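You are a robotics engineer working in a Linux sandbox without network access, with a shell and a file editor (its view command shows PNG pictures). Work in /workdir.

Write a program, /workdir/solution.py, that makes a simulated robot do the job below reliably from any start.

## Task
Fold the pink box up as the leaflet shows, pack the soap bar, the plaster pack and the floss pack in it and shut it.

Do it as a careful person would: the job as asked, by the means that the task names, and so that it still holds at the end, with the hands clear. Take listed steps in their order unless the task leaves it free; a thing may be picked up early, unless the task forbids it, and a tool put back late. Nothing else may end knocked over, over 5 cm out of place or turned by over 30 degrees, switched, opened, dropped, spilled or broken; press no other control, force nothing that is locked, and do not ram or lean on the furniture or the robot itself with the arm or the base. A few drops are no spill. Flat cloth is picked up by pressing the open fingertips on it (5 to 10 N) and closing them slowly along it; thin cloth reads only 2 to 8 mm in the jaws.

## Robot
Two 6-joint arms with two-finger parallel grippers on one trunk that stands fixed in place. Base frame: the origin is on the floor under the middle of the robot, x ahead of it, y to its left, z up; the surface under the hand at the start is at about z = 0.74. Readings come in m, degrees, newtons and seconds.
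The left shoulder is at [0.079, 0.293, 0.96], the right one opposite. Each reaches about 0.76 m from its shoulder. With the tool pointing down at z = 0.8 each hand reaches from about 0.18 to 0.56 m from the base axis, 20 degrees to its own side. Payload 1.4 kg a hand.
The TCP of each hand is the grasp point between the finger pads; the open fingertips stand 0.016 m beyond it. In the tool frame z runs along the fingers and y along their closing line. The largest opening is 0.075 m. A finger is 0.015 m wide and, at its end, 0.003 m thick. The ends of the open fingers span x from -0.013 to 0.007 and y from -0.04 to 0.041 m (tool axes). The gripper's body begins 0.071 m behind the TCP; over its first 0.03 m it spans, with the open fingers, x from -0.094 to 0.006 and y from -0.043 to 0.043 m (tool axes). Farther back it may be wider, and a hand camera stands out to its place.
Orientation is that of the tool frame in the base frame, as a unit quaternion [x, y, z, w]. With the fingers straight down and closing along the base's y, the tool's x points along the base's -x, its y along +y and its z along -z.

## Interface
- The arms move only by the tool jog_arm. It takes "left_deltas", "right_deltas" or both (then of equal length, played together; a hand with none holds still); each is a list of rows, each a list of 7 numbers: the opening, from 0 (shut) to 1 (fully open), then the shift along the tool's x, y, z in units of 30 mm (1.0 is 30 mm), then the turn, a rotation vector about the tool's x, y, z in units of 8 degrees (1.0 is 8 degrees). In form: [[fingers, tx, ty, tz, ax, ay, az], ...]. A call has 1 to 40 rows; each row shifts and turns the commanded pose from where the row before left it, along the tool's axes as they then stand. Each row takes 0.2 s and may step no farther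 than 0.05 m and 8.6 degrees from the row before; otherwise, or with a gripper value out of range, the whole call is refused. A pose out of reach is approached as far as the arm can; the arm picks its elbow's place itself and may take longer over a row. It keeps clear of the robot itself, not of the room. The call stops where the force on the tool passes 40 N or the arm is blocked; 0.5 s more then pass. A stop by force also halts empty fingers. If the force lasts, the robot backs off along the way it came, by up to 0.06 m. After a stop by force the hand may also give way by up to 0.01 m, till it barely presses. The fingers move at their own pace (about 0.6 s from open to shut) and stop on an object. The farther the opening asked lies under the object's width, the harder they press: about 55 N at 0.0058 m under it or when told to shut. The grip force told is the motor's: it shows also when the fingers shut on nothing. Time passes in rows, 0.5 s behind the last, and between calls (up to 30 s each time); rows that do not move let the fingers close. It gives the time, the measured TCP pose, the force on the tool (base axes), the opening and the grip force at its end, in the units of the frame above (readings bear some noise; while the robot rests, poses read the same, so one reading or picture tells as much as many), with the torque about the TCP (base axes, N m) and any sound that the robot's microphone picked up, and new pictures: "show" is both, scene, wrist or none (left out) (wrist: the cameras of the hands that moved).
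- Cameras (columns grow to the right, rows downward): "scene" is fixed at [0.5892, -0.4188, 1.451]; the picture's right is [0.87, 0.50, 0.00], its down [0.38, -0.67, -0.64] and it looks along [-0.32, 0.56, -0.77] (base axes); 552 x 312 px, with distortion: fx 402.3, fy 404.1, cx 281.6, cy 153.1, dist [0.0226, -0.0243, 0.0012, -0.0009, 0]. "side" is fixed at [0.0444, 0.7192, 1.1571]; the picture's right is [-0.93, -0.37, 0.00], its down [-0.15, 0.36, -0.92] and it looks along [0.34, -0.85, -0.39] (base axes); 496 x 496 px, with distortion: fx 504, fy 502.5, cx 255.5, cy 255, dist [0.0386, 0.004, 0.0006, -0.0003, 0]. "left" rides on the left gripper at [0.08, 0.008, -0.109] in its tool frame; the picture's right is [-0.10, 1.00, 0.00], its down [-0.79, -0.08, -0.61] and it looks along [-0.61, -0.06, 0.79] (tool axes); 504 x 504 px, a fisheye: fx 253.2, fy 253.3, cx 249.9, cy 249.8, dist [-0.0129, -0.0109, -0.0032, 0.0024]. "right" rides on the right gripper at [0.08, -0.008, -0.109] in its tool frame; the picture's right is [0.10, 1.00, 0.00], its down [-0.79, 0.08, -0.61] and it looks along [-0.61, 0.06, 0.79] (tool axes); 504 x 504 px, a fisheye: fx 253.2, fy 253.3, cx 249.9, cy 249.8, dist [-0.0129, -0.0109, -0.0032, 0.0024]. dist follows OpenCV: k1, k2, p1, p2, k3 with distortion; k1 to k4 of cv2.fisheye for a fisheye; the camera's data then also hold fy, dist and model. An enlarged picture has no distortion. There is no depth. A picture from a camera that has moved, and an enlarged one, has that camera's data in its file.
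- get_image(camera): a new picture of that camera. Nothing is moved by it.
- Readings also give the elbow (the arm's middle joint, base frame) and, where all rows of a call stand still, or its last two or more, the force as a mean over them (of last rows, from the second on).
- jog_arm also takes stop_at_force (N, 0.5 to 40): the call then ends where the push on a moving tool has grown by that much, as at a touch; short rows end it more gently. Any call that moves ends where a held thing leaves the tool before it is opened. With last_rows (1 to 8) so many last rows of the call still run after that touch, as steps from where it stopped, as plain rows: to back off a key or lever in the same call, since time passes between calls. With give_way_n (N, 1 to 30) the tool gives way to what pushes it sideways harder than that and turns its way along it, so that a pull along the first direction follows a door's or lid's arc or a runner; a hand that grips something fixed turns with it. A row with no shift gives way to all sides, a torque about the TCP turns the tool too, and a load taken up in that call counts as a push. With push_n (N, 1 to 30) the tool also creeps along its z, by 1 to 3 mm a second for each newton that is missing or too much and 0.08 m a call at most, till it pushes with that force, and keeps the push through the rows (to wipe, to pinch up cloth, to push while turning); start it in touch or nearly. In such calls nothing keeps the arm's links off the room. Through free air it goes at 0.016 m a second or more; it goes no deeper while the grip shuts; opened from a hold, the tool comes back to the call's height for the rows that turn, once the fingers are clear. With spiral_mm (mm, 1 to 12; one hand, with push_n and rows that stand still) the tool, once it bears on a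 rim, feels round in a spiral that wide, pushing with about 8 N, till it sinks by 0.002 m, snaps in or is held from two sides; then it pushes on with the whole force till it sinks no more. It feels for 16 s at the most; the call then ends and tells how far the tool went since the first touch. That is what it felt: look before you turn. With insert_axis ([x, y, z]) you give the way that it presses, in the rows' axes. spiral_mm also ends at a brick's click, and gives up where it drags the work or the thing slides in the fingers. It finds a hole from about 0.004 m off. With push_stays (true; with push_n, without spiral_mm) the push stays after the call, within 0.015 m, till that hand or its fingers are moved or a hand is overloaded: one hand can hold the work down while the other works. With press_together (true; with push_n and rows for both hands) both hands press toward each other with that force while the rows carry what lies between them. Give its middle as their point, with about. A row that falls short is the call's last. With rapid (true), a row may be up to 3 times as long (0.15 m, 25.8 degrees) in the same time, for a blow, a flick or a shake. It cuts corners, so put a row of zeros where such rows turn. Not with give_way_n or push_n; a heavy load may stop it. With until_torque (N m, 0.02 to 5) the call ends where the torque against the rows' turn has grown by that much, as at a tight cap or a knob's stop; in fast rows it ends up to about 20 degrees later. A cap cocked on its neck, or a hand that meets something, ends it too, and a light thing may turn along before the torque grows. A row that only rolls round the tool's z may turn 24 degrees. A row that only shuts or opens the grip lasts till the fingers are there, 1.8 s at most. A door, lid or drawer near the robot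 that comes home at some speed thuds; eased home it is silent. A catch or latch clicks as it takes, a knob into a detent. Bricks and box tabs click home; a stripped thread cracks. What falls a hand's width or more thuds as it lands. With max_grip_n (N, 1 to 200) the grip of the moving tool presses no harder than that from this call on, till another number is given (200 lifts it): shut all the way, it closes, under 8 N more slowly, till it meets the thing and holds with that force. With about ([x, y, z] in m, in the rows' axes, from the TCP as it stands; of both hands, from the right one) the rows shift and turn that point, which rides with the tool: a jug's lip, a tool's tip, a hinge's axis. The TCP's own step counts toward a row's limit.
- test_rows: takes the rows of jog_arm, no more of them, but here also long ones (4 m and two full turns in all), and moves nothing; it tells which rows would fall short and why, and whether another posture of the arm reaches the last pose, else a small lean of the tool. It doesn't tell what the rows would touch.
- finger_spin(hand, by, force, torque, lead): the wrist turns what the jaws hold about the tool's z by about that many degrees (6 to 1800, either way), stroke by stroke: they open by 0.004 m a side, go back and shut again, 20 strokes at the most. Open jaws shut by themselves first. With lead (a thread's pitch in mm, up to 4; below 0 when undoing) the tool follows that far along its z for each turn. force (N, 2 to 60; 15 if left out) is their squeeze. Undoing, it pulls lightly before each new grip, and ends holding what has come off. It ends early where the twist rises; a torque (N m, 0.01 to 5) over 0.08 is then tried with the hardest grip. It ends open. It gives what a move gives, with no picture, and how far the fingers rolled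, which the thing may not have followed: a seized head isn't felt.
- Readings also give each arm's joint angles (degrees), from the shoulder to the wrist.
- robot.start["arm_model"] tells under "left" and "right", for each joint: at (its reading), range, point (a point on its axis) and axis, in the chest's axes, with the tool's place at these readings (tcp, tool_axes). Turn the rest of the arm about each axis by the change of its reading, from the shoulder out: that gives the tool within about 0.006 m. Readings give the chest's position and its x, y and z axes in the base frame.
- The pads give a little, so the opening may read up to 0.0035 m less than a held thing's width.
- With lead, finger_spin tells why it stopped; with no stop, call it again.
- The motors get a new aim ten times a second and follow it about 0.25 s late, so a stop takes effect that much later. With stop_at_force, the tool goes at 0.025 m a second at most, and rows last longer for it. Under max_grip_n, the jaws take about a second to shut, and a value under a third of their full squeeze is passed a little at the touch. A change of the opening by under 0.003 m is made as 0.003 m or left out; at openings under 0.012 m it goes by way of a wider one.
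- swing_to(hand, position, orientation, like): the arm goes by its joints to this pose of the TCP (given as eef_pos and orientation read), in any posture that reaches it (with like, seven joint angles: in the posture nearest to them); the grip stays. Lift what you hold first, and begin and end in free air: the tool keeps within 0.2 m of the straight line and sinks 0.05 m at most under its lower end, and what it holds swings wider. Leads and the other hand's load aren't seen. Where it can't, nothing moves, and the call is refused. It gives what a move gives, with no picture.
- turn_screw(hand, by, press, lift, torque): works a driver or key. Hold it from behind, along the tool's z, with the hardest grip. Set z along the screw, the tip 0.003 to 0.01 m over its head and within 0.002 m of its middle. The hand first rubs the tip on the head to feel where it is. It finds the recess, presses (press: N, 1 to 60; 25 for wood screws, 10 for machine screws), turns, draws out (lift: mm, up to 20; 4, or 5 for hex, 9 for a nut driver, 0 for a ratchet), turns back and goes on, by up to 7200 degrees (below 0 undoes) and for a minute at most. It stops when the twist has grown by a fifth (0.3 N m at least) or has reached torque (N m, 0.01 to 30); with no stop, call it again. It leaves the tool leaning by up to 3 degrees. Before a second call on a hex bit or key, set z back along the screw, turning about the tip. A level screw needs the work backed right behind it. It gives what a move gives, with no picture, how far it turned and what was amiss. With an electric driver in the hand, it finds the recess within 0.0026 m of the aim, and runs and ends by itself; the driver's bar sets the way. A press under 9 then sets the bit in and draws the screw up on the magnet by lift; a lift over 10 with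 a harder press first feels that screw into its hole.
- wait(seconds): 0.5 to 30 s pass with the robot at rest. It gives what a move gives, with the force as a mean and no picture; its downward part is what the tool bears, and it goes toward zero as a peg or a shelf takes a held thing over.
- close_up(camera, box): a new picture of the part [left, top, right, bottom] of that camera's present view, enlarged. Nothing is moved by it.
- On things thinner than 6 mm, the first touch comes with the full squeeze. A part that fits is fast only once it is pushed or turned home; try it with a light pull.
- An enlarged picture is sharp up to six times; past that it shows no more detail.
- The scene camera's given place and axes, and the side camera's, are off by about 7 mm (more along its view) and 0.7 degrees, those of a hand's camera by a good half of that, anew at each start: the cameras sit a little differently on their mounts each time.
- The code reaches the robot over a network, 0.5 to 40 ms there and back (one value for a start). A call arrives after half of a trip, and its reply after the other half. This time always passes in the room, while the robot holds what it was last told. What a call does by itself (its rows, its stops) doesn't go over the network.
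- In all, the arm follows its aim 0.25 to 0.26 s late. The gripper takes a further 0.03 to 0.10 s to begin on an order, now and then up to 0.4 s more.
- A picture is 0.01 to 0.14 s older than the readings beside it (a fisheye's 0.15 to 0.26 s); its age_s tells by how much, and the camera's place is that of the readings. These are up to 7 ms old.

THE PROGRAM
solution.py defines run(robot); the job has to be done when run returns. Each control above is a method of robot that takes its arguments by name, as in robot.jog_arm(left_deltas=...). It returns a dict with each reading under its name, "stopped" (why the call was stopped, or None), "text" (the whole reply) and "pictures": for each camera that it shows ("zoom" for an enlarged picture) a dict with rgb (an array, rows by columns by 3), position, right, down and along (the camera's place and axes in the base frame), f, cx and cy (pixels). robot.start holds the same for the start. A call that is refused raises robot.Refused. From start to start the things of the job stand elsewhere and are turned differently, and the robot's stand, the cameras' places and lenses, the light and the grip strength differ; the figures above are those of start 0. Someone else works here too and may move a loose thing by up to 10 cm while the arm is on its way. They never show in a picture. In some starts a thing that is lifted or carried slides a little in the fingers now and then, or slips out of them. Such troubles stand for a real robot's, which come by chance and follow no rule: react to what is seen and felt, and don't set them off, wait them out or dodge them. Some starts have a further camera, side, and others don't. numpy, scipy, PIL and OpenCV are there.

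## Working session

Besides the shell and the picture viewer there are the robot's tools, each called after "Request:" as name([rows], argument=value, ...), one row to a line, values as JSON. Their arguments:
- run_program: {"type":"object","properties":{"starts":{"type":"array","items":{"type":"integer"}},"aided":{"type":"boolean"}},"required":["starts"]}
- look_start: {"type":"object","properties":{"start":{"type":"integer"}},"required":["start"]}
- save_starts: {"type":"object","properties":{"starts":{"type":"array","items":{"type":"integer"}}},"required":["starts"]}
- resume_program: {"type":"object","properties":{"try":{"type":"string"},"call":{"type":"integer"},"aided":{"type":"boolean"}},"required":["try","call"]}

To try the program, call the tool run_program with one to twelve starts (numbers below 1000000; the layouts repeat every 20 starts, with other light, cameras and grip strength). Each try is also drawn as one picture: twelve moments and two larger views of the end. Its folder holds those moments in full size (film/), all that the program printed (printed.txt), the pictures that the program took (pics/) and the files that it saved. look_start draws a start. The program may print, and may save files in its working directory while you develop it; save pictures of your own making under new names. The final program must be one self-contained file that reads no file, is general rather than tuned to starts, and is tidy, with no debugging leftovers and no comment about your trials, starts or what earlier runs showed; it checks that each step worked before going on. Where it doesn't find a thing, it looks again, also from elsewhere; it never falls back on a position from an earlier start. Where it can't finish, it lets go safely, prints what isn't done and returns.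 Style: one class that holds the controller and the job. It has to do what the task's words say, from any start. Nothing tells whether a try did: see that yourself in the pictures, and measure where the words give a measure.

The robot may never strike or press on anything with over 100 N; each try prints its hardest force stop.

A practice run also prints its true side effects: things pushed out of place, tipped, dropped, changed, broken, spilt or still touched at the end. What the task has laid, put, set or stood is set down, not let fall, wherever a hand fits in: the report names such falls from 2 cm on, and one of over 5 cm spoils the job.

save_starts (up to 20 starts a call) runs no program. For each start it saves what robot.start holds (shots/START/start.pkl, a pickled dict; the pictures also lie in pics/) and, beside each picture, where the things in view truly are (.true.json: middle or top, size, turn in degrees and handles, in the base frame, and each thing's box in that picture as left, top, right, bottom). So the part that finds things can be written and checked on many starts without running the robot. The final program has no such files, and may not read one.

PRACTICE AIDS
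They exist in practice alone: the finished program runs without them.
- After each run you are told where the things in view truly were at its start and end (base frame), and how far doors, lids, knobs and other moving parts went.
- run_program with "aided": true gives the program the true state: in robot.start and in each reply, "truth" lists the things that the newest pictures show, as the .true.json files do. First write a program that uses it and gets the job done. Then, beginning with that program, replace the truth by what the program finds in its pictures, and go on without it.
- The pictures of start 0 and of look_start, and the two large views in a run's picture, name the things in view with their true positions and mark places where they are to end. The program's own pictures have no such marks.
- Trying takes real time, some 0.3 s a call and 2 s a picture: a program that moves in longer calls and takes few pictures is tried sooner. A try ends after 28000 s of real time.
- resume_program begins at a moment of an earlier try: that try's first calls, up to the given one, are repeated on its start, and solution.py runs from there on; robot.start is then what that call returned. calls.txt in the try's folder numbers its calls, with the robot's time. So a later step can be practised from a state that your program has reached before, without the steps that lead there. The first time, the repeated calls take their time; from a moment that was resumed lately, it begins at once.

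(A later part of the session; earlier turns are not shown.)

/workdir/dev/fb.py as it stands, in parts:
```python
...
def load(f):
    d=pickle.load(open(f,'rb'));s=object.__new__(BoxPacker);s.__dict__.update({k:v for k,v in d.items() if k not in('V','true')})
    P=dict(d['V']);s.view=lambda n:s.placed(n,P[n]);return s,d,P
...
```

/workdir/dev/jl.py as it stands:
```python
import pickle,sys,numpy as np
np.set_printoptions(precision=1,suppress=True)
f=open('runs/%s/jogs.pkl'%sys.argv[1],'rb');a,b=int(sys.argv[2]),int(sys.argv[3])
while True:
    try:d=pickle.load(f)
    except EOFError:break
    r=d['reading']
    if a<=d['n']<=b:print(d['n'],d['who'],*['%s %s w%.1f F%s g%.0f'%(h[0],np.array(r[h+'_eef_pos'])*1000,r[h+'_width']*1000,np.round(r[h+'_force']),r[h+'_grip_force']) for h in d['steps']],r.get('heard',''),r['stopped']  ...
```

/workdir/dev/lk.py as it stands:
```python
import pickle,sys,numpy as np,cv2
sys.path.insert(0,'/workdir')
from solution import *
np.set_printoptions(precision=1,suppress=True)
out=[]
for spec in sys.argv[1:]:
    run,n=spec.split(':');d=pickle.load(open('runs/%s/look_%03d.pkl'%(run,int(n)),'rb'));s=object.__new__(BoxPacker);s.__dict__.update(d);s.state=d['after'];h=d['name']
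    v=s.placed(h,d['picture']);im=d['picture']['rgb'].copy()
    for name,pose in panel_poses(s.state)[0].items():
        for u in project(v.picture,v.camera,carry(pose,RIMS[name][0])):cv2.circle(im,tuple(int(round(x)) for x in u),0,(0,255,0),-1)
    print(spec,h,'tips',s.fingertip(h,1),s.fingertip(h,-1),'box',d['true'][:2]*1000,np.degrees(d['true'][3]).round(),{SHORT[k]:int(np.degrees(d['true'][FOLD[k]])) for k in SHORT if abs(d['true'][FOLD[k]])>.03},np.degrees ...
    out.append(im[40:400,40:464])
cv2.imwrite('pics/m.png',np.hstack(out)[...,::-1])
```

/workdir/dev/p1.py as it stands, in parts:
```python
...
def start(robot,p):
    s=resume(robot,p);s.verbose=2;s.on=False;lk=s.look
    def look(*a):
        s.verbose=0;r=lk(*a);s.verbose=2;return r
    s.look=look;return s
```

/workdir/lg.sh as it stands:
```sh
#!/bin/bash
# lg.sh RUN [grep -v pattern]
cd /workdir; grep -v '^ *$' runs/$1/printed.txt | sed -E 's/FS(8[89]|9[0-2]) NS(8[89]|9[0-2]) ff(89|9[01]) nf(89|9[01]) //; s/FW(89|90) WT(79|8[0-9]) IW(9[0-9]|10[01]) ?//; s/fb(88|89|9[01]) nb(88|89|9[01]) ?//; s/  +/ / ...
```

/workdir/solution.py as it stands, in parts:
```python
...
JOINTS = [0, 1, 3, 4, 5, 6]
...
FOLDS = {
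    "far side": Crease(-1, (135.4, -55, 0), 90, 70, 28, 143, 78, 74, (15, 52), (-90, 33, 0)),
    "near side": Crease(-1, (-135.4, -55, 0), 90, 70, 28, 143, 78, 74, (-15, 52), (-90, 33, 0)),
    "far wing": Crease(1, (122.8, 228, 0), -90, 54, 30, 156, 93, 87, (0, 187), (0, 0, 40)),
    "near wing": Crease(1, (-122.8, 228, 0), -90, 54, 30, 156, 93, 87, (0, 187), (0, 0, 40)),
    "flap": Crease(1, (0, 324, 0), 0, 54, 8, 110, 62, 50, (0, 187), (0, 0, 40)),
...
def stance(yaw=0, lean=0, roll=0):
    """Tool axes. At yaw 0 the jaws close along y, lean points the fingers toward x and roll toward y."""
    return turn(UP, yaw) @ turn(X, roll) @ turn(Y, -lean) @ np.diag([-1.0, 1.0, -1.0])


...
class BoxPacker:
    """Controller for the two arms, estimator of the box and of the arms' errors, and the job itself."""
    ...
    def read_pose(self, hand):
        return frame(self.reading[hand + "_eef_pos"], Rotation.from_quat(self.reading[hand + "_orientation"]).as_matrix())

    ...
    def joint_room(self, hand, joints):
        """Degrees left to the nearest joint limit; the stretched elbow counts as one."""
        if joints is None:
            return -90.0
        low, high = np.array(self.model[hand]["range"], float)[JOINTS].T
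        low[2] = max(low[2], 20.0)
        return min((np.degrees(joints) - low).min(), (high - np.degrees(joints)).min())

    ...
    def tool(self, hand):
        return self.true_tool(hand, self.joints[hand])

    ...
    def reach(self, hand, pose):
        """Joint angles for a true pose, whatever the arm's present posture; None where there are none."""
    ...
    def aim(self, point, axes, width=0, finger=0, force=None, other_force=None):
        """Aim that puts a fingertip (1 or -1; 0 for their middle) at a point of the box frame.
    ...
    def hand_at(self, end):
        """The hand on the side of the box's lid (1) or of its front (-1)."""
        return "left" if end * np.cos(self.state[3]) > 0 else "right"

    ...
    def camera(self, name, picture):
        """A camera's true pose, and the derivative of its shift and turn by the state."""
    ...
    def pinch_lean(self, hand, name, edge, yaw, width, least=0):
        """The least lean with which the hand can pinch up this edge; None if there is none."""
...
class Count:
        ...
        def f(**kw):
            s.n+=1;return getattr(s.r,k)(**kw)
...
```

View /workdir/pics/m.png

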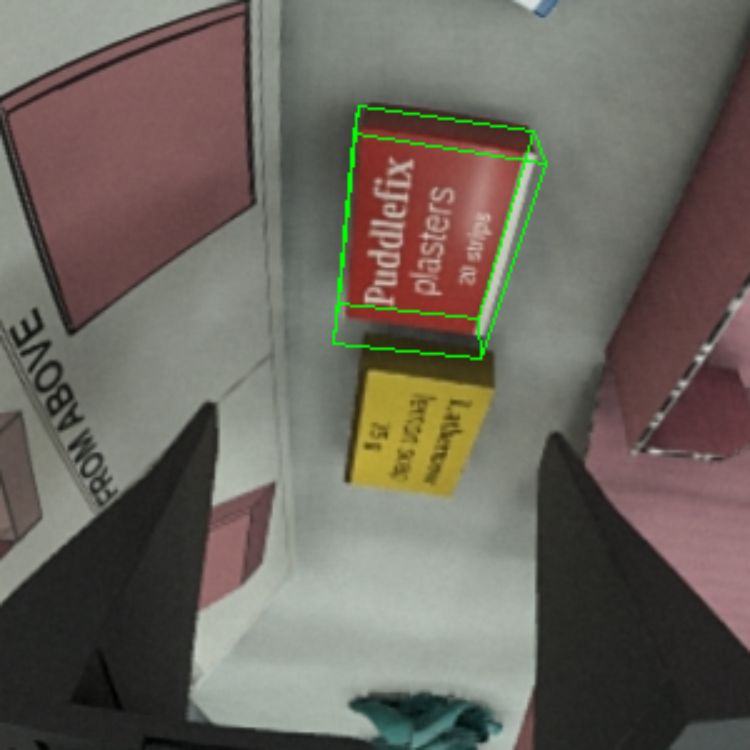

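```bash
cd /workdir && cat > /tmp/gd.py <<'E'
import pickle,glob,sys,numpy as np
sys.path.insert(0,'/workdir')
from solution import *
np.set_printoptions(precision=0,suppress=True,linewidth=220)
for run in sorted(sum([glob.glob('runs/%s_*'%a) for a in sys.argv[1:]],[])):
    J=[];f=open('%s/jogs.pkl'%run,'rb')
    while True:
        try:J.append(pickle.load(f))
        except EOFError:break
    cur=[];k=0
    for d in J:
        if d['who']=='grasp':cur.append(d)
        else:
            if len(cur)>=2 and k<4:
                k+=1;h=list(cur[0]['steps'])[0];o='';
                for c in cur:
                    R=c['steps'][h]
                    if len(R)>1:tg=R[-1][0];o+=' |'
                    e=np.array(c['reading'][h+'_eef_pos'])-tg[:3,3];o+=' %+.0f/%+.0f'%(e@tg[:3,1]*1000,e[2]*1000)
                print(run[-11:],cur[0]['n'],'el%.0f'%cur[0]['reading'][h+'_joint angles'][3],o)
            cur=[]
E
python3 /tmp/gd.py 077 068
```

```text
068_start41 848 el44  | +2/+3 -2/-4 +0/+1 | +1/+4 +0/-0
068_start41 869 el78  | +2/+5 -1/-1 | +1/+6 +1/+5 +1/+3 +0/-2
068_start41 889 el70  | -1/+2 -1/+0 | -0/+3 -0/+2 -0/-0
068_start42 843 el55  | -1/+2 +0/+0 | -2/+3 -0/+0
068_start42 861 el69  | -2/+3 -0/-0 | -2/+1 -1/+1
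068_start42 879 el88  | +2/+3 -1/-2 -2/-2 -1/+0 | +2/+3 +1/-0
068_start43 822 el62  | -0/+3 +2/-0 | -0/+4 +1/-1
068_start43 840 el82  | +2/+5 +1/-2 -0/-0 | +1/+5 +0/-1
068_start43 860 el74  | +0/+5 +0/-0 | +0/+4 -0/+0
068_start47 878 el58  | +2/+5 -1/-1 | +1/+3 +0/+0
068_start47 897 el83  | -1/+4 +1/-1 | -1/+3 +0/-0
068_start47 916 el76  | +0/+2 +0/+1 | +0/+4 -1/-1
068_start50 798 el41  | +1/+0 | -1/+7 +0/+4 +1/-3 +1/-2
068_start50 818 el47  | +1/+2 +0/+0 | +2/+3 -0/-0
068_start50 838 el104  | -0/+3 +0/+0 | -0/+4 -0/-1
068_start51 875 el46  | -0/+2 -0/-0 | +1/+3 +0/-0
068_start51 894 el44  | -0/+2 +0/-0 | -0/+3 +0/+0
068_start51 913 el48  | +0/+4 -1/-5 +0/+3 +1/-3 | +0/+3 -0/-1
068_start53 990 el51  | -1/+3 +0/-0 | -2/+4 -1/-0
068_start53 1007 el43  | +2/+5 +0/-6 -1/+3 -1/-3 | +0/+5 -0/-1
068_start53 1030 el34  | +4/+12 -2/-8 +0/+8 +0/-6 | +1/+4 +0/-1
068_start59 750 el56  | -1/+6 +1/-1 | -1/+5 -1/+2 -1/-1
068_start59 770 el51  | +1/+1 | -0/+3 -0/-1
068_start59 787 el79  | +1/+3 -0/-0 | +1/+3 +1/-2 -1/-3 -2/-2
077_start60 726 el43  | -2/+9 +6/-4 -4/-1 +2/-5 | -9/+13 -1/-1 +1/-1 +2/-2
077_start64 759 el43  | -1/+2 +0/-0 | -1/+3 -1/-1
077_start64 776 el52  | -0/+4 -0/+0 | +0/+3 -0/+1
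077_start64 794 el52  | +1/+4 -1/-3 -1/-3 +1/-0 | +1/+1 +1/+1
077_start65 677 el49  | -3/+2 +0/-3 +1/-3 +0/+2 | -2/+2 -0/-1
077_start65 697 el62  | +2/+6 -2/-4 -0/+1 | +0/+4 -1/-0
077_start65 718 el116  | -1/+1 -0/+0 | -0/+1 -1/-0
077_start65 736 el69  | +0/+4 -0/-0 | +1/+4 +0/+0
077_start69 699 el62  | +2/+5 -1/-5 +1/+1 +1/+1 | +1/+3 +1/+0
077_start69 720 el49  | -1/-4 -0/+1 | -0/+5 -0/-1
077_start69 738 el51  | -0/+3 +0/-0 | +1/+2 -1/-1
077_start72 703 el76  | -2/+4 +1/-1 | -1/+4 -0/-0
077_start72 722 el65  | +1/+4 -0/-1 | +0/+5 -0/-0
077_start72 740 el77  | +0/+5 +1/-1 | +1/+4 +1/-0
077_start74 758 el44  | +3/+3 -5/-9 +4/+6 -3/-7 | +2/+1 +1/-1
077_start74 779 el78  | -1/+1 +0/-1 | -2/+2 -1/-0 -1/-0
077_start74 798 el90  | -1/+0 | -3/+0 -3/+1 -3/+1 -2/+1
077_start75 749 el55  | +1/+3 +1/-2 +0/-1 +0/+1 | +1/+4 +1/-0
077_start75 770 el44  | +2/+4 -3/-6 +1/+4 -1/-2 | +0/+3 +0/+1
077_start75 792 el45  | -1/+3 -1/-1 | +1/+3 +1/+1
077_start76 800 el40  | -2/+3 +4/-9 -2/+5 +2/-4 | -0/+3 -1/+2 -0/-2 +0/-2
077_start76 823 el52  | -1/+5 -1/-3 +1/-0 | -0/+3 -1/+1 -1/-1
077_start76 845 el80  | -2/+4 +1/-1 | -1/+3 -1/+1
077_start77 781 el46  | +0/+3 +0/+2 +1/+1 | -1/+23 +2/+18 +3/+15 +4/+13
077_start77 793 el45  | -1/+6 +3/-5 -1/+2 -0/+0 | +2/+18 +2/+17 +2/+16 +3/+13
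077_start77 806 el45  | +1/+3 +0/-1 | +2/+19 +2/+16 +3/+14 +3/+13
077_start77 817 el45  | -1/+4 +1/-3 +0/+1 | +2/+18 +2/+16 +2/+15 +3/+12
077_start78 758 el45  | -2/+4 -1/-1 | -2/+4 -1/-1 -1/-1
077_start78 777 el68  | +4/+4 -1/-4 +1/+1 -1/-2 | +2/+3 -0/-1 +1/-1
077_start78 799 el50  | +1/+2 +2/+0 -1/-3 -1/-1 | +2/+2 +0/-1
077_start79 731 el58  | -1/+3 +1/-2 +1/-2 -0/+0 | +0/+3 +0/+0
077_start79 752 el48  | +2/+4 -3/-4 +2/+4 -2/-3 | +0/+4 +0/+1
077_start79 774 el118  | +2/+3 -2/-2 -1/-1 +0/+0 | +1/+2 +0/+0
077_start79 795 el81  | +2/+5 -1/-1 -2/-1 +0/-0 | +0/+5 -0/-1
```

```bash
cd /workdir && W=110 ./lg.sh 077_start60 | grep -E 'look #|CKPT|sight|soap\(' | awk 'NR%4==0 || /CKPT|sight|soap/' | head -40;  W=150 ./lg.sh 077_start60 | grep -B8 'CKPT back'
```

```text
 look #20 left calibrate: m[19] err[3.2 4.2 0. ] 0.9 hand[0.4 -0. 1.6]
 look #33 right calibrate: m[8] err[8.9 5.7 0. ] 1.6 hand[-0.6 -3.2 -1.6]
 look #48 left look_down: m[1] err[9.5 4.6 0. ] 1.2 hand[-1. -0.3 -0.6]
soap(496 180 -94) true(489 173 750 87 t0) plas(513 -7 -90) true(505 -13 749 -90 t0) flos(510 -113 68) true(500
 78.2 #56 CKPT cal: box(306 -26 0.0 t0) 
 look #96 right start_fold: m[2] err[11. 4.9 0. ] 1.2 hand[0.8 -0.2 0.6]
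 look #124 left make_room: m[0] err[11. 4.3 0. ] 0.9 hand[0.9 -1.4 2.2]
 sight #124 make_room True sc0.93 soap(496 181 -90) true(489 173 750 87 t0)
 sight #131 make_room False sc0.86 soap(457 93 -90) true(448 88 750 86 t0)
 look #135 left make_room: m[0] err[11. 4.9 0. ] 0.8 hand[0.6 -0.2 0.7]
 sight #135 make_room True sc0.87 soap(456 94 -93) true(448 88 750 86 t0)
 sight #142 make_room True sc0.91 soap(501 92 -92) true(492 85 750 88 t0)
 look #146 left make_room: m[0] err[10.9 5.3 0. ] 0.9 hand[0.5 -0.5 0.7]
 sight #146 make_room True sc0.90 soap(501 92 -92) true(492 85 750 88 t0)
 sight #153 make_room True sc0.92 soap(501 92 -90) true(493 85 750 88 t0)
 look #157 right grip_wall: m[14] err[10.9 5.4 0. ] 0.9 hand[1.2 0.4 0.2]
 look #191 right pinch_lift: m[5] err[8.8 6.2 0. ] 0.9 hand[0.4 -0.6 -0.4]
 look #234 right fold_sides: m[2] err[8.2 6.8 0. ] 1.2 hand[0. 0. -0.]
362.7 #235 CKPT sides: box(364 -33 2.0 t0) FS79 NS80 ff-1 nf-1 fb-1 nb-1
 sight #239 make_room True sc0.77 soap(498 93 -92) true(493 85 750 88 t0)
 look #246 left make_room: m[0] err[9.1 7.1 0. ] 1.1 hand[-0.3 -0.2 0.1]
 sight #246 make_room True sc0.80 soap(505 92 -92) true(499 84 750 88 t0)
 look #265 right grip_wall: m[4] err[8.1 6. 0. ] 0.5 hand[0.4 0.6 0.6]
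 look #296 right grip_wall: m[1] err[8.6 5.6 0. ] 0.7 fb-3 hand[-0.1 -0.5 -0.2]
502.8 #325 CKPT ears: box(352 -31 0.0 t0) FS80 NS80 ff93 nf94 fb94 nb92
 look #361 right start_fold: m[8] err[11.5 6.4 0. ] 0.5 WT+3 IW-4 hand[0.7 0.8 0.3]
 look #407 right hook_inner_wall: m[29] err[8.8 5.6 0. ] 1.7 hand[0.2 0.1 -0. ]
691.3 #452 CKPT front: box(346 -26 1.0 t0) fb94 nb92 
 look #470 right make_room: m[17] err[9.6 1.9 0. ] 0.6 IW+2 hand[-1. -0.6 -0.2]
 look #513 left start_fold: m[0] err[11. 5.2 0. ] 0.9 IW+2 hand[0.2 -0.4 0.1]
 look #536 left pinch_lift: m[0] err[10.4 5.7 0. ] 0.9 IW+2 hand[0.7 0.4 -0.1]
 look #575 right press_on: m[10] err[10.7 6.2 0. ] 0.9 IW+2 hand[-0. -0.6 -0.5]
 look #611 right make_room: m[2] err[10.2 4. 0. ] 0.1 IW+2 hand[-0.3 -0.3 0.7]
 look #653 left start_fold: m[20] err[10.5 5.6 0. ] 1.4 hand[0.2 -0. 0.1]
1058.7 #678 CKPT lid: box(359 -96 -3.0 t0) fb94 nb92 fw91 nw92 FL60
 look #701 left grip_wall: m[55, 55] err[8.2 2.9 0. ] 0.9 hand[-0.6 -1.7 0.4]
1139.4 #721 CKPT back: box(343 -44 -1.0 t0) fb94 nb92 BW41 fw91 nw92 FL60
 sight #725 grasp True sc0.65 plas(504 -10 -83) true(505 -13 749 -90 t0)
 look #750 right look_down: m[0] err[14.4 4.8 0. ] 1.6 FW+3 hand[2.2 1. 1.8]
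 sight #754 grasp False sc2.44 plas(516 -6 -83) true(488 -15 763 -84 t90)
1058.7 #678 CKPT lid: box(359 -96 -3.0 t0) fb94 nb92 fw91 nw92 FL60
 shift to [350. -40. 0.]
 look #682 right grip_wall: m[4] err[9.8 4.6 0. ] 1.4 hand[-0.1 0.5 -0.1]
 look #692 right make_room: m[2] err[10.8 3.6 0. ] 0.8 hand[0.1 -0.2 -0.1]
1076.6 #692 shifted: box(342 -45 -1.0 t0) fb94 nb92 fw91 nw92 FL60
 look #696 right press_on: m[1] err[9.8 3.5 0. ] 0.8 hand[1. -0.2 0.7]
 look #701 left grip_wall: m[55, 55] err[8.2 2.9 0. ] 0.9 hand[-0.6 -1.7 0.4]
 look #721 right raise_back: m[0] err[8.3 5.1 0. ] 1.2 FW+3 LID+2 hand[0. 0.1 -0. ]
1139.4 #721 CKPT back: box(343 -44 -1.0 t0) fb94 nb92 BW41 fw91 nw92 FL60
```

```bash
cd /workdir && python3 dev/jl.py 077_start60 723 737; python3 - <<'E'
import pickle,glob,sys
sys.path.insert(0,'/workdir')
from solution import *
np.set_printoptions(precision=3,suppress=True,linewidth=220)
d=pickle.load(open('runs/077_start60/look_725.pkl','rb'));s=object.__new__(BoxPacker);s.__dict__.update(d)
print(s.read_pose('right'));print(s.tool('right'));print(s.camera('right',None)[0]);s.state=d['after'];print(s.tool('right'));print(s.camera('right',None)[0])
cv2.imwrite('pics/m.png',d['picture']['rgb'][...,::-1])
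E
python3 dev/lk.py 077_start60:725 077_start60:739
```

```text
723 go_over r [502.4 -28.3 820.2] w74.8 F[-0.  0.  1.] g0  
726 grasp r [500.3 -26.7 793.4] w68.7 F[-1.  0.  0.] g0  
727 grasp r [492.8 -31.7 780.2] w68.7 F[-4. -2. -1.] g0  
728 grasp r [501.9 -26.6 783.7] w68.7 F[ 2.  1. -0.] g0  
729 grasp r [496.1 -30.8 779.4] w68.7 F[ 2.  2. -1.] g0  
730 grasp r [508.6 -25.9 771.5] w68.9 F[ 1. -0.  2.] g0  
731 grasp r [500.  -30.4 758.2] w68.7 F[4. 0. 2.] g0  
732 grasp r [497.5 -27.2 757.8] w68.7 F[ 0. -0.  2.] g0  
733 grasp r [496.6 -28.8 757.3] w68.7 F[-1. -0.  1.] g0  
734 jaws r [494.9 -27.2 757.2] w18.3 F[-0. -1.  0.] g11  
735 jaws r [481.1 -30.1 760.1] w69.2 F[-2. -1.  4.] g0  
736 grasp r [480.6 -31.  826.4] w69.4 F[-2. -1.  1.] g0  
737 go_over r [498.6 -26.3 829.7] w75.0 F[-0. -1.  0.] g0  
[[ 0.009 -0.997 -0.07   0.508]
 [-0.943 -0.032  0.331 -0.025]
 [-0.332  0.063 -0.941  0.823]
 [ 0.     0.     0.     1.   ]]
[[-0.001 -1.    -0.006  0.512]
 [-0.941 -0.001  0.339 -0.01 ]
 [-0.339  0.007 -0.941  0.823]
 [ 0.     0.     0.     1.   ]]
[[-0.995 -0.074 -0.072  0.523]
 [-0.1    0.53   0.842 -0.116]
 [-0.024  0.845 -0.535  0.897]
 [ 0.     0.     0.     1.   ]]
[[ 0.009 -1.     0.001  0.514]
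 [-0.937 -0.008  0.35  -0.007]
 [-0.35  -0.004 -0.937  0.826]
 [ 0.     0.     0.     1.   ]]
[[-0.994 -0.087 -0.072  0.525]
 [-0.107  0.52   0.848 -0.114]
 [-0.036  0.85  -0.526  0.898]
 [ 0.     0.     0.     1.   ]]
077_start60:725 right tips [125.5  35.5  69.4] [200.3  36.2  69.7] box [343. -44.] -1.0 {'FS': 91, 'NS': 88, 'ff': 89, 'nf': 89, 'fb': 93, 'nb': 91, 'FW': 89, 'WT': 82, 'IW': 96, 'BW': 41, 'fw': 91, 'nw': 91, 'FL': 59} [ 29.7  70.7  28.6  74.5  71.2 -60.5]
077_start60:739 right tips [114.6  22.8  71.9] [188.9  32.8  71.5] box [336. -43.] -2.0 {'FS': 91, 'NS': 88, 'ff': 89, 'nf': 89, 'fb': 93, 'nb': 91, 'FW': 89, 'WT': 82, 'IW': 96, 'BW': 41, 'fw': 91, 'nw': 91, 'FL': 59} [ 29.8  67.1  34.1  74.5  69.9 -67.5]
```

View /workdir/pics/m.png

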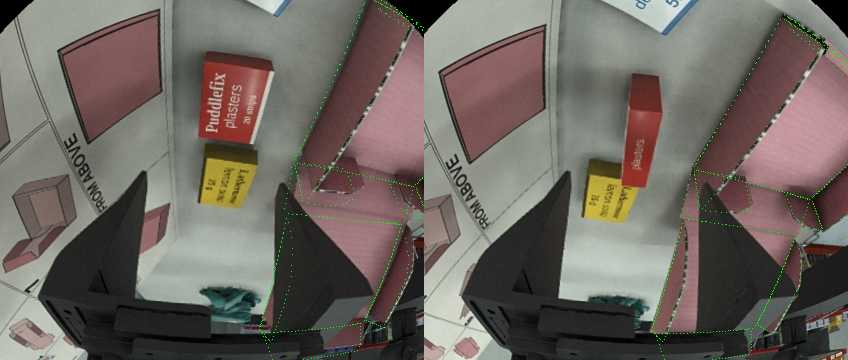

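```bash
cd /workdir && grep -E 'put_in:' runs/0[67]*/printed.txt | cut -c1-260 | head; grep -E 'sight #.*put_in' runs/0[67]*/printed.txt | grep -vE 't0\)' | cut -c1-200; grep -c 'sight #.*put_in' runs/0[67]*/printed.txt | grep -vE ':(0|3)$'; grep -h -B3 -A6 'put_in True sc0.39' runs/0[67]*/printed.txt | cut -c1-170
```

```text
runs/064_start0/printed.txt:   look #670 right put_in: m[21] err[6.8 6.2 0. ] 1.2 FW+3 WT-6 IW+6 hand[-0.4 -0.5  0.4]
runs/064_start0/printed.txt:   look #691 right put_in: m[60, 59] err[6.2 5.5 0. ] 1.3 FW+2 WT-6 IW+6 hand[-0.9 -0.7  0.2]
runs/064_start0/printed.txt:   look #725 left put_in: m[32] err[6.8 5.5 0. ] 1.3 FW+3 WT-6 IW+6 hand[-0.7  0.3 -0.4]
runs/064_start1/printed.txt:   look #725 right put_in: m[15] err[-4.5  4.2  0. ] 0.5 nb-4 WT+2 hand[-0.8  0.1  0.7]
runs/064_start1/printed.txt:   look #745 left put_in: m[14] err[-5.   4.2  0. ] 0.5 nb-4 hand[-0.7  1.   0. ]
runs/064_start1/printed.txt:   look #771 right put_in: m[55, 58] err[-5.1  4.2  0. ] 0.5 nb-4 hand[ 0.2 -0.4  0.1]
runs/064_start10/printed.txt:   look #765 right put_in: m[18] err[-3.8 -7.4  0. ] -0.4 WT+2 hand[ 0.  -1.   0.1]
runs/064_start10/printed.txt:   look #809 left put_in: m[74, 52] err[  6.8 -15.    0. ] 6.1 WT+2 BW+8 LID-7 hand[ 1.8 -0.8  0.8]
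runs/064_start10/printed.txt:   look #830 right put_in: m[179, 136] err[  6.3 -14.1   0. ] 6.0 WT+2 BW+9 LID-7 hand[ 0.5 -0.4  0.1]
runs/064_start11/printed.txt:   look #814 right put_in: m[11] err[-2.8 -2.3  0. ] -0.2 nb-5 WT-5 IW+5 hand[-0.8 -1.8 -0.6]
runs/077_start65/printed.txt:4
runs/077_start79/printed.txt:4
   sight #826 grasp True sc0.87 plas(498 -130 77) true(502 -127 749 -99 t0)
   look #836 right put_in: m[5] err[-5.3 -2.4  0. ] -0.3 FW+3 WT+2 hand[ 0.3 -0.5 -0. ]
1329.7 #838 put_in: R[-32.8 -26.   12.6] w45.6 g12 F[1 0 1] box(241 -129 -1.0 t0) FS91 NS89 ff90 nf90 fb94 nb92 FW90 WT79 IW100 BW38 fw92 nw92 FL60 right hand out of reac
   sight #842 put_in True sc0.39 plas(202 -157 -1) true(208 -156 752 -178 t0)
   sight #847 grasp True sc0.88 flos(487 -241 72) true(496 -240 749 -105 t0)
   look #855 right put_in: m[68, 60] err[-5. -3.  0.] -0.2 FW+3 WT+2 hand[ 0.1 -0.6  0. ]
   sight #862 put_in True sc0.70 flos(273 -157 -5) true(279 -157 752 179 t0)
   sight #866 grasp True sc0.92 soap(497 16 71) true(500 21 750 -106 t0)
   look #874 left put_in: m[97, 114] err[-4.9 -2.8  0. ] -0.1 FW+3 WT+2 hand[ 0.1  0.  -0.3]
1387.1 #878 put_in: L[-1.  43.5 11.7] w50.1 g12 F[ 0  0 -1] box(241 -129 -1.0 t0) FS91 NS89 ff90 nf90 fb94 nb92 FW90 WT79 IW100 BW38 fw92 nw92 FL60 left hand out of reach
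```

```bash
cd /workdir && cat > /tmp/rr.py <<'E'
import pickle,sys,numpy as np
sys.path.insert(0,'/workdir')
from solution import *
np.set_printoptions(precision=0,suppress=True,linewidth=220)
LAY=[(.306,-.026,0),(.300,.032,161),(.304,-.175,6),(.285,.048,-9),(.481,-.008,10),(.329,-.015,7),(.288,.081,23),(.272,.03,17),(.388,.067,-7),(.413,-.05,0),(.356,-.039,28),(.471,.019,14),(.296,-.041,-4),(.444,-.187,15),(.302,-.099,-3),(.427,-.083,4),(.351,.019,18),(.322,-.004,10),(.352,.038,6),(.319,.059,11)]
class R:pass
for n,(x,y,yaw) in enumerate(LAY):
    r=R();r.start=pickle.load(open('shots/%d/start.pkl'%n,'rb'));s=BoxPacker(r)
    s.state[:5]=x,y,.74,np.radians(yaw),np.sign(np.cos(np.radians(yaw)))
    name=('far' if x<.36 else 'near')+' side';f=FOLDS[name];p,h=s.hand_at(-1),s.hand_at(1)
    lean=s.pinch_lean(p,name,np.array(f.edge),f.yaw,f.width,f.lean);l0=s.pinch_lean(p,name,np.array(f.edge),f.yaw,f.width)
    qh=s.reach(h,s.aim((*f.hold,3),stance(*f.axes)).pose)
    qs=[s.reach(p,s.aim(np.array(f.edge)+(0,0,z),stance(f.yaw,l),70).pose) for z,l in((3,l0 or 0),(55,22),(120,22))]
    print(n,name,lean,l0,bool(s.pinch_lean(p,name,f.edge+15*X,f.yaw,f.width,f.lean)),'holder %.0f'%s.joint_room(h,qh),np.degrees(qh) if qh is not None else None,'pusher',[round(s.joint_room(p,q)) for q in qs],np.degrees(qs[0]) if qs[0] is not None else None)
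print(np.array(s.model['left']['range'])[JOINTS].T)
E
python3 /tmp/rr.py; W=220 ./lg.sh 077_start73 | sed -n 14,40p
```

```text
0 far side 28 0 True holder 50 [ 39.  30. 125.   2.  65. -46.] pusher [38, 48, 36] [ 35.  56.  74.  50.  90. -55.]
1 far side 28 0 True holder 40 [ 45.  26. 135. -11.  76. -22.] pusher [34, 36, 24] [ 39.  59.  67.  54.  90. -70.]
2 far side 28 0 True holder 73 [ 56.  45.  98.   7.  75. -24.] pusher [41, 31, 29] [ 19.  43.  98.  39.  90. -77.]
3 far side 28 0 True holder 42 [ 29.  25. 133.   9.  59. -66.] pusher [35, 55, 43] [ 42.  59.  68.  53.  90. -39.]
4 near side 33 30 False holder 62 [ 27.  46.  96.  17.  64. -48.] pusher [49, 52, 41] [ 28.  33. 118.  19.  62. -69.]
5 far side 28 0 True holder 49 [ 37.  30. 126.  -0.  67. -41.] pusher [29, 38, 26] [ 36.  65.  56.  59.  90. -61.]
6 far side 28 10 True holder 21 [ 29.  15. 154. -16.  70. -33.] pusher [-90, 18, -90] None
7 far side 28 0 True holder 26 [ 39.  18. 149. -16.  72. -29.] pusher [29, 39, 27] [ 46.  64.  57.  59.  90. -61.]
8 near side 28 0 True holder 43 [ 20.  34. 117.  20.  58. -75.] pusher [46, 58, 55] [ 63.  47.  91.  42.  90. -20.]
9 near side 28 0 True holder 62 [ 35.  42. 103.  15.  64. -50.] pusher [54, 41, 48] [ 48.  31. 121.  28.  90. -42.]
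10 far side 28 0 True holder 49 [ 42.  31. 126.  -8.  79. -17.] pusher [15, 12, -90] [ 37.  75.  35.  70.  90. -81.]
11 near side 38 None False holder 63 [ 25.  41. 105.  12.  65. -46.] pusher [50, 50, 40] [ 45.  42. 100.  38.  90. -59.]
12 far side 28 0 True holder 52 [ 42.  32. 123.   4.  64. -47.] pusher [42, 52, 40] [ 33.  51.  84.  46.  90. -53.]
13 near side 28 0 True holder 50 [ 48.  59.  70.  20.  76. -23.] pusher [28, 12, 12] [ 15.  22. 136.  22.  90. -90.]
14 far side 28 0 True holder 64 [ 48.  38. 111.   6.  67. -40.] pusher [46, 49, 37] [ 26.  47.  92.  42.  90. -61.]
15 near side 28 0 True holder 64 [ 38.  46.  96.  15.  66. -43.] pusher [49, 40, 46] [ 40.  28. 126.  26.  90. -54.]
16 far side 28 10 True holder 44 [ 32.  28. 131.  -6.  70. -35.] pusher [-90, 13, -90] None
17 far side 28 0 True holder 44 [ 37.  28. 131.  -4.  68. -38.] pusher [27, 37, 25] [ 38.  66.  53.  61.  90. -62.]
18 far side 28 5 True holder 49 [ 27.  30. 126.   5.  63. -53.] pusher [-90, 30, 15] None
19 far side 28 5 True holder 36 [ 27.  23. 139.  -4.  65. -47.] pusher [4, 31, 17] [ 42.  80.  24.  73.  86. -59.]
[[-148.  -88.    2.  -88.    2. -118.]
 [ 173.  118.  175.   88.  178.  118.]]
 look #55 right look_down: m[0] err[4.2 -6. 0. ] -0.5 hand[-0.6 -0.7 0.4]
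soap(660 8 77) true(650 18 750 -101 t0) plas(652 127 22) true(644 134 749 22 t0) flos(635 -115 -10) true(633 -109 749 -99 t0)
 82.5 #56 CKPT cal: box(444 -187 15.0 t0) 
 look #59 right pinch_lift: m[1] err[4.3 -6.2 0. ] -0.5 hand[0.9 0.3 0.6]
 look #73 right start_fold: m[1] err[4.1 -6.2 0. ] -0.3 hand[1. 0.4 -0. ]
 look #76 right pinch_lift: m[2] err[4. -6.3 0. ] -0.4 hand[-0.2 -0.1 0.2]
146.0 #88 let_go: R[-107.4 -50.8 17.9] w30.4 g0 F[0 0 -1] box(439 -187 15.0 t0) NS12 stopped in row 3 (right hand): the held thing left the tool; the commanded pose is now the measured one
 look #95 right start_fold: m[1] err[3.1 -6.6 0. ] -1.3 hand[-0. -0.1 0.3]
 look #98 right pinch_lift: m[1] err[3.9 -7.1 0. ] -1.4 NS-2 hand[-0.1 0.8 0.1]
 look #113 right start_fold: m[10] err[-4.3 -15.6 0. ] -1.6 NS+25 hand[-2.9 -0.7 -1. ]
 look #118 left press_on: m[76, 82] err[4.2 -9.6 0. ] -0.8 NS+8 hand[-1.2 -1.9 2. ]
193.8 #120 press_on: L[-14.6 52.1 6.6] w0.0 g42 F[0 -1 1] box(456 -175 19.0 t0) NS10 stopped in row 19 (left hand): the arm was blocked (hand on something outside); the commanded pose is now the measured one
 look #125 left press_on: m[67, 67] err[5.4 -7.5 0. ] -0.6 NS+2 hand[1.3 0.4 -0.3]
 look #132 right overfold: m[2] err[5. -7.7 0. ] -0.7 NS+2 hand[1. 0.3 0.3]
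 look #147 right fold_sides: m[17] err[-3.7 -14.4 0. ] -2.5 NS+38 hand[0.3 0. -0.1]
235.0 #148 MISHAP Failed ['fold_sides', 'crease', 'crease']: box(466 -169 24.0 t0) NS12
Mishap: the near side does not stay up.
 find_box #164 err[4. -5.8 0. ] -1.4
 look #167 right pinch_lift: m[0] err[4.1 -7.1 0. ] -1.3 hand[-0.6 0.3 -0.1]
295.0 #180 let_go: R[-107.8 -52.5 24. ] w28.9 g9 F[-2 0 4] box(469 -166 24.0 t0) NS49 stopped in row 3 (right hand): the held thing left the tool; the commanded pose is now the measured one
 look #187 right start_fold: m[0] err[3.1 -7.3 0. ] -0.9 hand[0.1 -0.2 0.4]
 look #192 left press_on: m[80, 80] err[3.9 -7.8 0. ] -1.1 hand[-0.5 -0.1 -0.9]
315.4 #194 press_on: L[-12.4 52.3 4.3] w0.0 g42 F[1 -2 1] box(470 -167 24.0 t0) NS21 stopped in row 19 (left hand): the arm was blocked (hand on something outside); the commanded pose is now the measured one
 look #199 left press_on: m[71, 71] err[3.1 -6.9 0. ] -1.0 hand[-0.4 0.3 -0.7]
326.8 #203 MISHAP Failed ['fold_sides', 'crease', 'crease', 'overfold', 'travel', 'raised', 'leaning']: box(470 -167 24.0 t0) NS21
Mishap: the right arm cannot reach [0.394, -0.273, 0.861].
Mishap: the right arm cannot reach [0.408, -0.284, 0.941].
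```

```bash
cd /workdir && W=250 ./lg.sh 077_start74 | awk '/CKPT ears/{p=1} p{print} /CKPT front/{exit}' | tail -22; python3 dev/jl.py 077_start74 392 412
```

```text
457.7 #298 CKPT ears: box(348 -29 1.0 t0) FS80 NS80 ff96 nf96 fb93 nb93
 look #301 right pinch_lift: m[6] err[-1.8 -1.8 0. ] -0.4 ff-6 nf-3 fb-4 hand[0.3 1.9 -0. ]
 look #319 right start_fold: m[6] err[-0.5 -3.2 0. ] -0.6 ff-5 nf-2 fb-4 WT+3 IW-4 hand[0.6 0.3 -0.2]
 look #322 right pinch_lift: m[5] err[-0.9 -3.4 0. ] -0.5 ff-5 fb-4 WT+3 IW-3 hand[0.5 0.1 0.2]
 look #339 right start_fold: m[6] err[-1.2 -3.5 0. ] -0.4 ff-5 fb-3 WT+5 IW-7 hand[0.4 0.1 -0. ]
 look #342 left grip_wall: m[0] err[-2.7 -2.8 0. ] 0.0 ff-5 fb-3 WT+5 IW-7 hand[-0.1 -0.4 -0.1]
 look #366 right hook_inner_wall: m[15] err[-5.5 -2.2 0. ] 0.4 ff-5 fb-3 hand[0.1 0.1 -0.1]
594.6 #392 insist: R[-59.8 -74.3 32.4] w13.9 g6 F[1 0 -1] box(355 -27 2.0 t0) FS87 NS87 ff90 nf90 fb92 nb92 FW90 WT45 IW122 stopped in row 4 (right hand): the held thing left the tool; the commanded pose is now the measured one
609.2 #400 jaws: R[-58.4 -75. 28.4] w15.2 g1 F[0 1 2] box(355 -26 3.0 t0) fb92 nb92 FW89 WT60 IW108 right hand out of reach, approached as far as the arm can: row 1 (row 1: the arm can't take that pose from this posture; short by 0.0 m and 3.0 degree
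611.6 #402 jaws: R[-58.4 -73.2 24.5] w9.6 g5 F[0 -1 0] box(354 -22 4.0 t1) fb92 nb92 FW90 WT74 IW106 BW-1 stopped in row 1 (right hand): the held thing left the tool; the commanded pose is now the measured one
614.8 #403 insist: R[-59.2 -73.8 20. ] w9.6 g5 F[-3 0 27] box(355 -21 4.0 t1) fb92 nb92 heard: click, click
 look #411 right lock_front: m[0] err[-3.8 -6.9 0. ] 0.2 fb-3 hand[-0.4 -1.5 -1.3]
624.6 #411 CKPT front: box(355 -13 4.0 t0) fb92 nb92 
392 insist r [ 301.  -101.   783.6] w13.9 F[ 1.  0. -1.] g6  stopped in row 4 (right hand): the held thing left the tool; the commanded pose is now the measured one
393 insist r [ 301.  -100.2  779.3] w13.6 F[-3. -1. 14.] g6  
394 jaws r [ 302.1 -101.7  778.9] w11.8 F[ 2.  0. 12.] g13  
395 insist r [ 300.6 -102.9  775.7] w10.9 F[ 0.  1. 27.] g9  
397 insist r [ 298.7 -104.2  770.8] w10.5 F[ 1.  2. 30.] g7  
399 insist r [ 301.9 -103.2  776.6] w10.5 F[-1.  0. 13.] g6  
400 jaws r [ 302.4 -102.2  779.7] w15.2 F[-0.  1.  2.] g1  
401 insist r [ 302.9 -101.5  774.2] w15.5 F[ 2.  1. 14.] g4  
402 jaws r [ 301.9 -100.2  776. ] w9.6 F[ 0. -1.  0.] g5  stopped in row 1 (right hand): the held thing left the tool; the commanded pose is now the measured one
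403 insist r [ 301.3 -100.5  771.2] w9.6 F[-3.  0. 27.] g5 click, click 
405 insist r [303.5 -99.9 773.7] w9.6 F[-1. -1. 12.] g5  
406 jaws r [ 303.5 -100.2  773.4] w17.7 F[-2.  1. 12.] g0  
407 let_go r [303.1 -99.2 775.6] w17.7 F[-0. -0.  2.] g0  
408 jaws r [303.4 -99.7 775.1] w74.4 F[ 0. -1.  2.] g0  
409 let_go r [ 326.8 -100.1  825. ] w74.7 F[-1. -1.  0.] g0  
412 regain l [269.1  41.4 859.6] w36.0 F[-1.  0. -2.] g0  
```

```bash
cd /workdir && W=250 ./lg.sh 077_start78 | awk '/CKPT ears/{p=1} p{print} /CKPT front/{exit}' | tail -18; python3 dev/jl.py 077_start78 430 452
```

```text
528.1 #335 CKPT ears: box(381 -25 2.0 t0) FS80 NS80 ff95 nf95 fb95 nb94
 look #338 right pinch_lift: m[6] err[-7.5 -2.2 0. ] -0.7 ff-6 fb-3 hand[-0. 0.4 0.3]
 look #354 right start_fold: m[8] err[-6.6 -1.6 0. ] -1.1 ff-6 fb-3 WT+3 IW-4 hand[-0.1 0.2 -0.2]
 look #357 right pinch_lift: m[6] err[-6.6 -1.8 0. ] -1.0 ff-6 fb-3 WT+3 IW-3 hand[0.6 0.3 0.7]
 look #375 right start_fold: m[8] err[-5.6 -2.1 0. ] -0.9 ff-5 fb-3 WT+6 IW-7 hand[0.2 0.1 -0.1]
 look #378 left grip_wall: m[22] err[-6.7 -1.6 0. ] -0.6 ff-5 fb-3 WT+6 IW-7 hand[0. -0.3 -0.1]
 look #402 right hook_inner_wall: m[30] err[-9.5 -1.6 0. ] -0.3 ff-5 fb-2 hand[0.1 0.1 -0.1]
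658.1 #421 roll_front: R[-62.6 -70.5 32. ] w26.2 g6 F[0 -1 -1] box(386 -27 2.0 t1) FS86 NS92 ff90 nf94 fb94 nb94 FW90 WT23 IW120 stopped in row 1 (right hand): the held thing left the tool; the commanded pose is now the measured one
660.7 #422 roll_front: R[-58.6 -70.5 27.2] w24.0 g2 F[0 0 1] box(387 -25 2.0 t0) FS87 NS92 ff90 nf92 fb94 nb94 FW90 WT25 IW126 stopped in row 5 (right hand): the held thing left the tool; the commanded pose is now the measured one
664.1 #424 roll_front: R[-57.5 -75.3 25. ] w13.8 g6 F[0 1 0] box(387 -24 2.0 t0) FS87 NS92 ff90 nf90 fb94 nb94 FW90 WT45 IW124 stopped in row 2 (right hand): the held thing left the tool; the commanded pose is now the measured one
672.1 #431 insist: R[-57. -76.5 26.6] w8.1 g54 F[0 0 0] box(387 -22 2.0 t1) fb94 nb94 FW91 WT57 IW122 stopped in row 3 (right hand): the held thing left the tool; the commanded pose is now the measured one
685.1 #438 insist: R[-57.8 -75.8 17.1] w9.7 g6 F[1 2 26] box(390 -21 2.0 t0) fb94 nb93 heard: click, click
691.2 #441 jaws: R[-56.4 -75.4 23.5] w18.6 g0 F[2 0 1] box(388 -21 3.0 t0) fb94 nb93 right hand out of reach, approached as far as the arm can: row 1 (row 1: the arm can't take that pose from this posture; short by 0.0 m and 4.0 degrees)
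 look #446 right lock_front: m[2] err[-8.3 -5.1 0. ] -0.6 fb-2 hand[1.1 -0.1 -0.2]
695.9 #446 CKPT front: box(388 -21 3.0 t0) fb94 nb93 
430 jaws r [336.8 -95.  774.2] w10.3 F[-1.  1. 10.] g18  
431 insist r [336.5 -96.  776.5] w8.1 F[0. 0. 0.] g54  stopped in row 3 (right hand): the held thing left the tool; the commanded pose is now the measured one
432 insist r [336.1 -96.8 768. ] w8.1 F[-3.  1. 26.] g54  
433 insist r [334.6 -98.1 763.4] w8.1 F[-2.  1. 31.] g54  
434 insist r [337.8 -97.6 772. ] w8.1 F[-1.  0. 13.] g54  
435 jaws r [337.7 -95.8 772.5] w15.4 F[-0.  0. 14.] g1  
436 insist r [336.3 -94.2 773.2] w15.4 F[-4. -0. 14.] g1  
437 jaws r [336.6 -94.3 773. ] w9.7 F[ 0.  0. 13.] g6  
438 insist r [335.9 -96.  766.8] w9.7 F[ 1.  2. 26.] g6 click, click 
440 insist r [337.5 -96.  771.1] w9.7 F[ 1.  1. 13.] g6  
441 jaws r [337.3 -95.6 773.5] w18.6 F[2. 0. 1.] g0  
442 let_go r [335.6 -97.1 768.1] w18.6 F[-0.  0. -1.] g0  
443 jaws r [335.2 -96.7 768.5] w74.5 F[-0.  0. -0.] g0  
444 let_go r [ 353.1 -102.   818.8] w74.5 F[-1.  0. -0.] g0  
447 regain l [296.9  44.4 860.7] w36.2 F[-1.  0.  0.] g0  
449 park l [295.  361.1 978.8] w36.2 F[1. 0. 0.] g0  
450 regain r [ 347.1 -107.9  855.3] w74.5 F[ 0. -0. -1.] g0  
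452 grip_wall r [473.  -29.  828.8] w36.5 F[3. 2. 0.] g0  
```

```bash
cd /workdir && for r in 60 64 65 69 72 74 75 76 78 79; do echo == $r; W=220 ./lg.sh 077_start$r | grep -B2 -A2 -E 'MISHAP' | grep -v "^Mishap: the plaster" | head -14; done
```

```text
== 60
 sight #808 grasp False sc2.46 plas(510 -6 -83) true(488 -15 763 -84 t90)
 look #811 right grasp: m[68, 23] err[4.4 -27.5 0. ] -4.0 FW+3 LID-2 hand[-0.4 0.3 0.7]
1296.9 #811 MISHAP Failed ['pack', 'pack_good', 'grasp', 'sight', 'sight', 'look', 'look']: box(336 -43 -2.0 t0) fb94 nb92 BW41 fw91 nw92 FL60
Mishap: the box is not where it was.
 find_box #827 err[10.8 5.1 0. ] 1.4 FW+3 BW+2 LID-3
 look #830 right grasp: m[62, 23] err[-1.1 -22.5 0. ] 3.4 FW+3 BW+2 LID-3 hand[0.2 0.6 0.7]
1329.0 #830 MISHAP Failed ['pack', 'pack_good', 'grasp', 'sight', 'sight', 'look', 'look']: box(336 -43 -2.0 t0) fb94 nb92 BW41 fw91 nw92 FL60
Mishap: the box is not where it was.
 find_box #846 err[11.1 5.1 0. ] 1.1 FW+3 LID-3
 look #849 right grasp: m[71, 21] err[-1.9 -28.2 0. ] 2.7 FW+3 LID-2 hand[0.3 0.4 0.5]
1359.7 #849 MISHAP Failed ['pack', 'pack_good', 'grasp', 'sight', 'sight', 'look', 'look']: box(329 -43 -3.0 t0) fb94 nb92 BW40 fw91 nw92 FL60
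Mishap: the box is not where it was.
1366.4 #855 let_go: R[179.4 49.8 115.2] w75.0 g0 F[-1 -1 0] box(325 -43 -4.0 t0) fb94 nb92 BW40 fw91 nw92 FL60 stopped in row 5 (right hand): the arm was blocked; the commanded pose is now the measured one
--
== 64
== 65
== 69
== 72
== 74
1080.1 #686 CKPT back: box(347 -36 0.0 t0) fb92 nb92 BW41 fw92 nw92 FL59
 look #690 left grasp: m[239, 188] err[98. 80.6 0. ] 74.5 FW+3 BW+11 LID+4 hand[0. 0. 0.]
1090.5 #690 MISHAP Failed ['pack', 'pack_good', 'grasp', 'sight', 'sight', 'look', 'look']: box(279 -116 -33.0 t3) fb92 nb92 BW29 LID-2 fw92 nw91 FL60
Mishap: the box is not where it was.
Mishap: the box is not in sight.
== 75
== 76
 look #199 right overfold: m[7] err[4.3 0.3 0. ] 0.5 NS+5 hand[-0.4 -0.7 0.1]
 look #214 right fold_sides: m[1] err[2.4 2.1 0. ] 0.9 hand[0.2 0.1 -0.1]
329.7 #215 MISHAP Failed ['fold_sides', 'crease', 'crease']: box(392 -25 6.0 t0) FS78 NS44 ff-1 fb-1
Mishap: the near side does not stay up.
 find_box #231 err[4.5 0.3 0. ] 0.2 NS+2
== 78
291.3 #182 pinch_lift: R[-105.8 -56. 8.9] w51.6 g0 F[1 0 2] box(377 -22 1.0 t0) FS78 NS13 ff-1 fb-1 stopped in row 4 (right hand): the force on the tool passed its limit at 40 N (the readings are from after the stop); th
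 look #190 right start_fold: m[58, 1] err[-7.7 -1.8 0. ] -0.5 hand[-0.4 -0.1 -0.4]
302.0 #190 MISHAP Failed ['fold_sides', 'crease', 'crease', 'start_fold', 'look', 'look']: box(396 -19 5.0 t0) FS78 NS10 ff-1 fb-1 FW1
Mishap: the box is not where it was.
 find_box #208 err[-6.8 0.5 0. ] -0.3 NS-3
--
1169.0 #726 CKPT back: box(372 -38 0.0 t0) fb94 nb93 BW41 fw91 nw92 FL60
 look #730 right grasp: m[255, 160] err[35.6 6.7 0. ] -0.1 nb-4 FW+2 LID+2 hand[0. 0. 0.]
1177.4 #730 MISHAP Failed ['pack', 'pack_good', 'grasp', 'sight', 'sight', 'look', 'look']: box(364 -39 0.0 t0) fb94 nb93 BW41 fw91 nw92 FL60
Mishap: the box is not where it was.
 find_box #746 err[-9.2 -1.8 0. ] -1.2 nb-4 FW+3 FL+4
== 79
```

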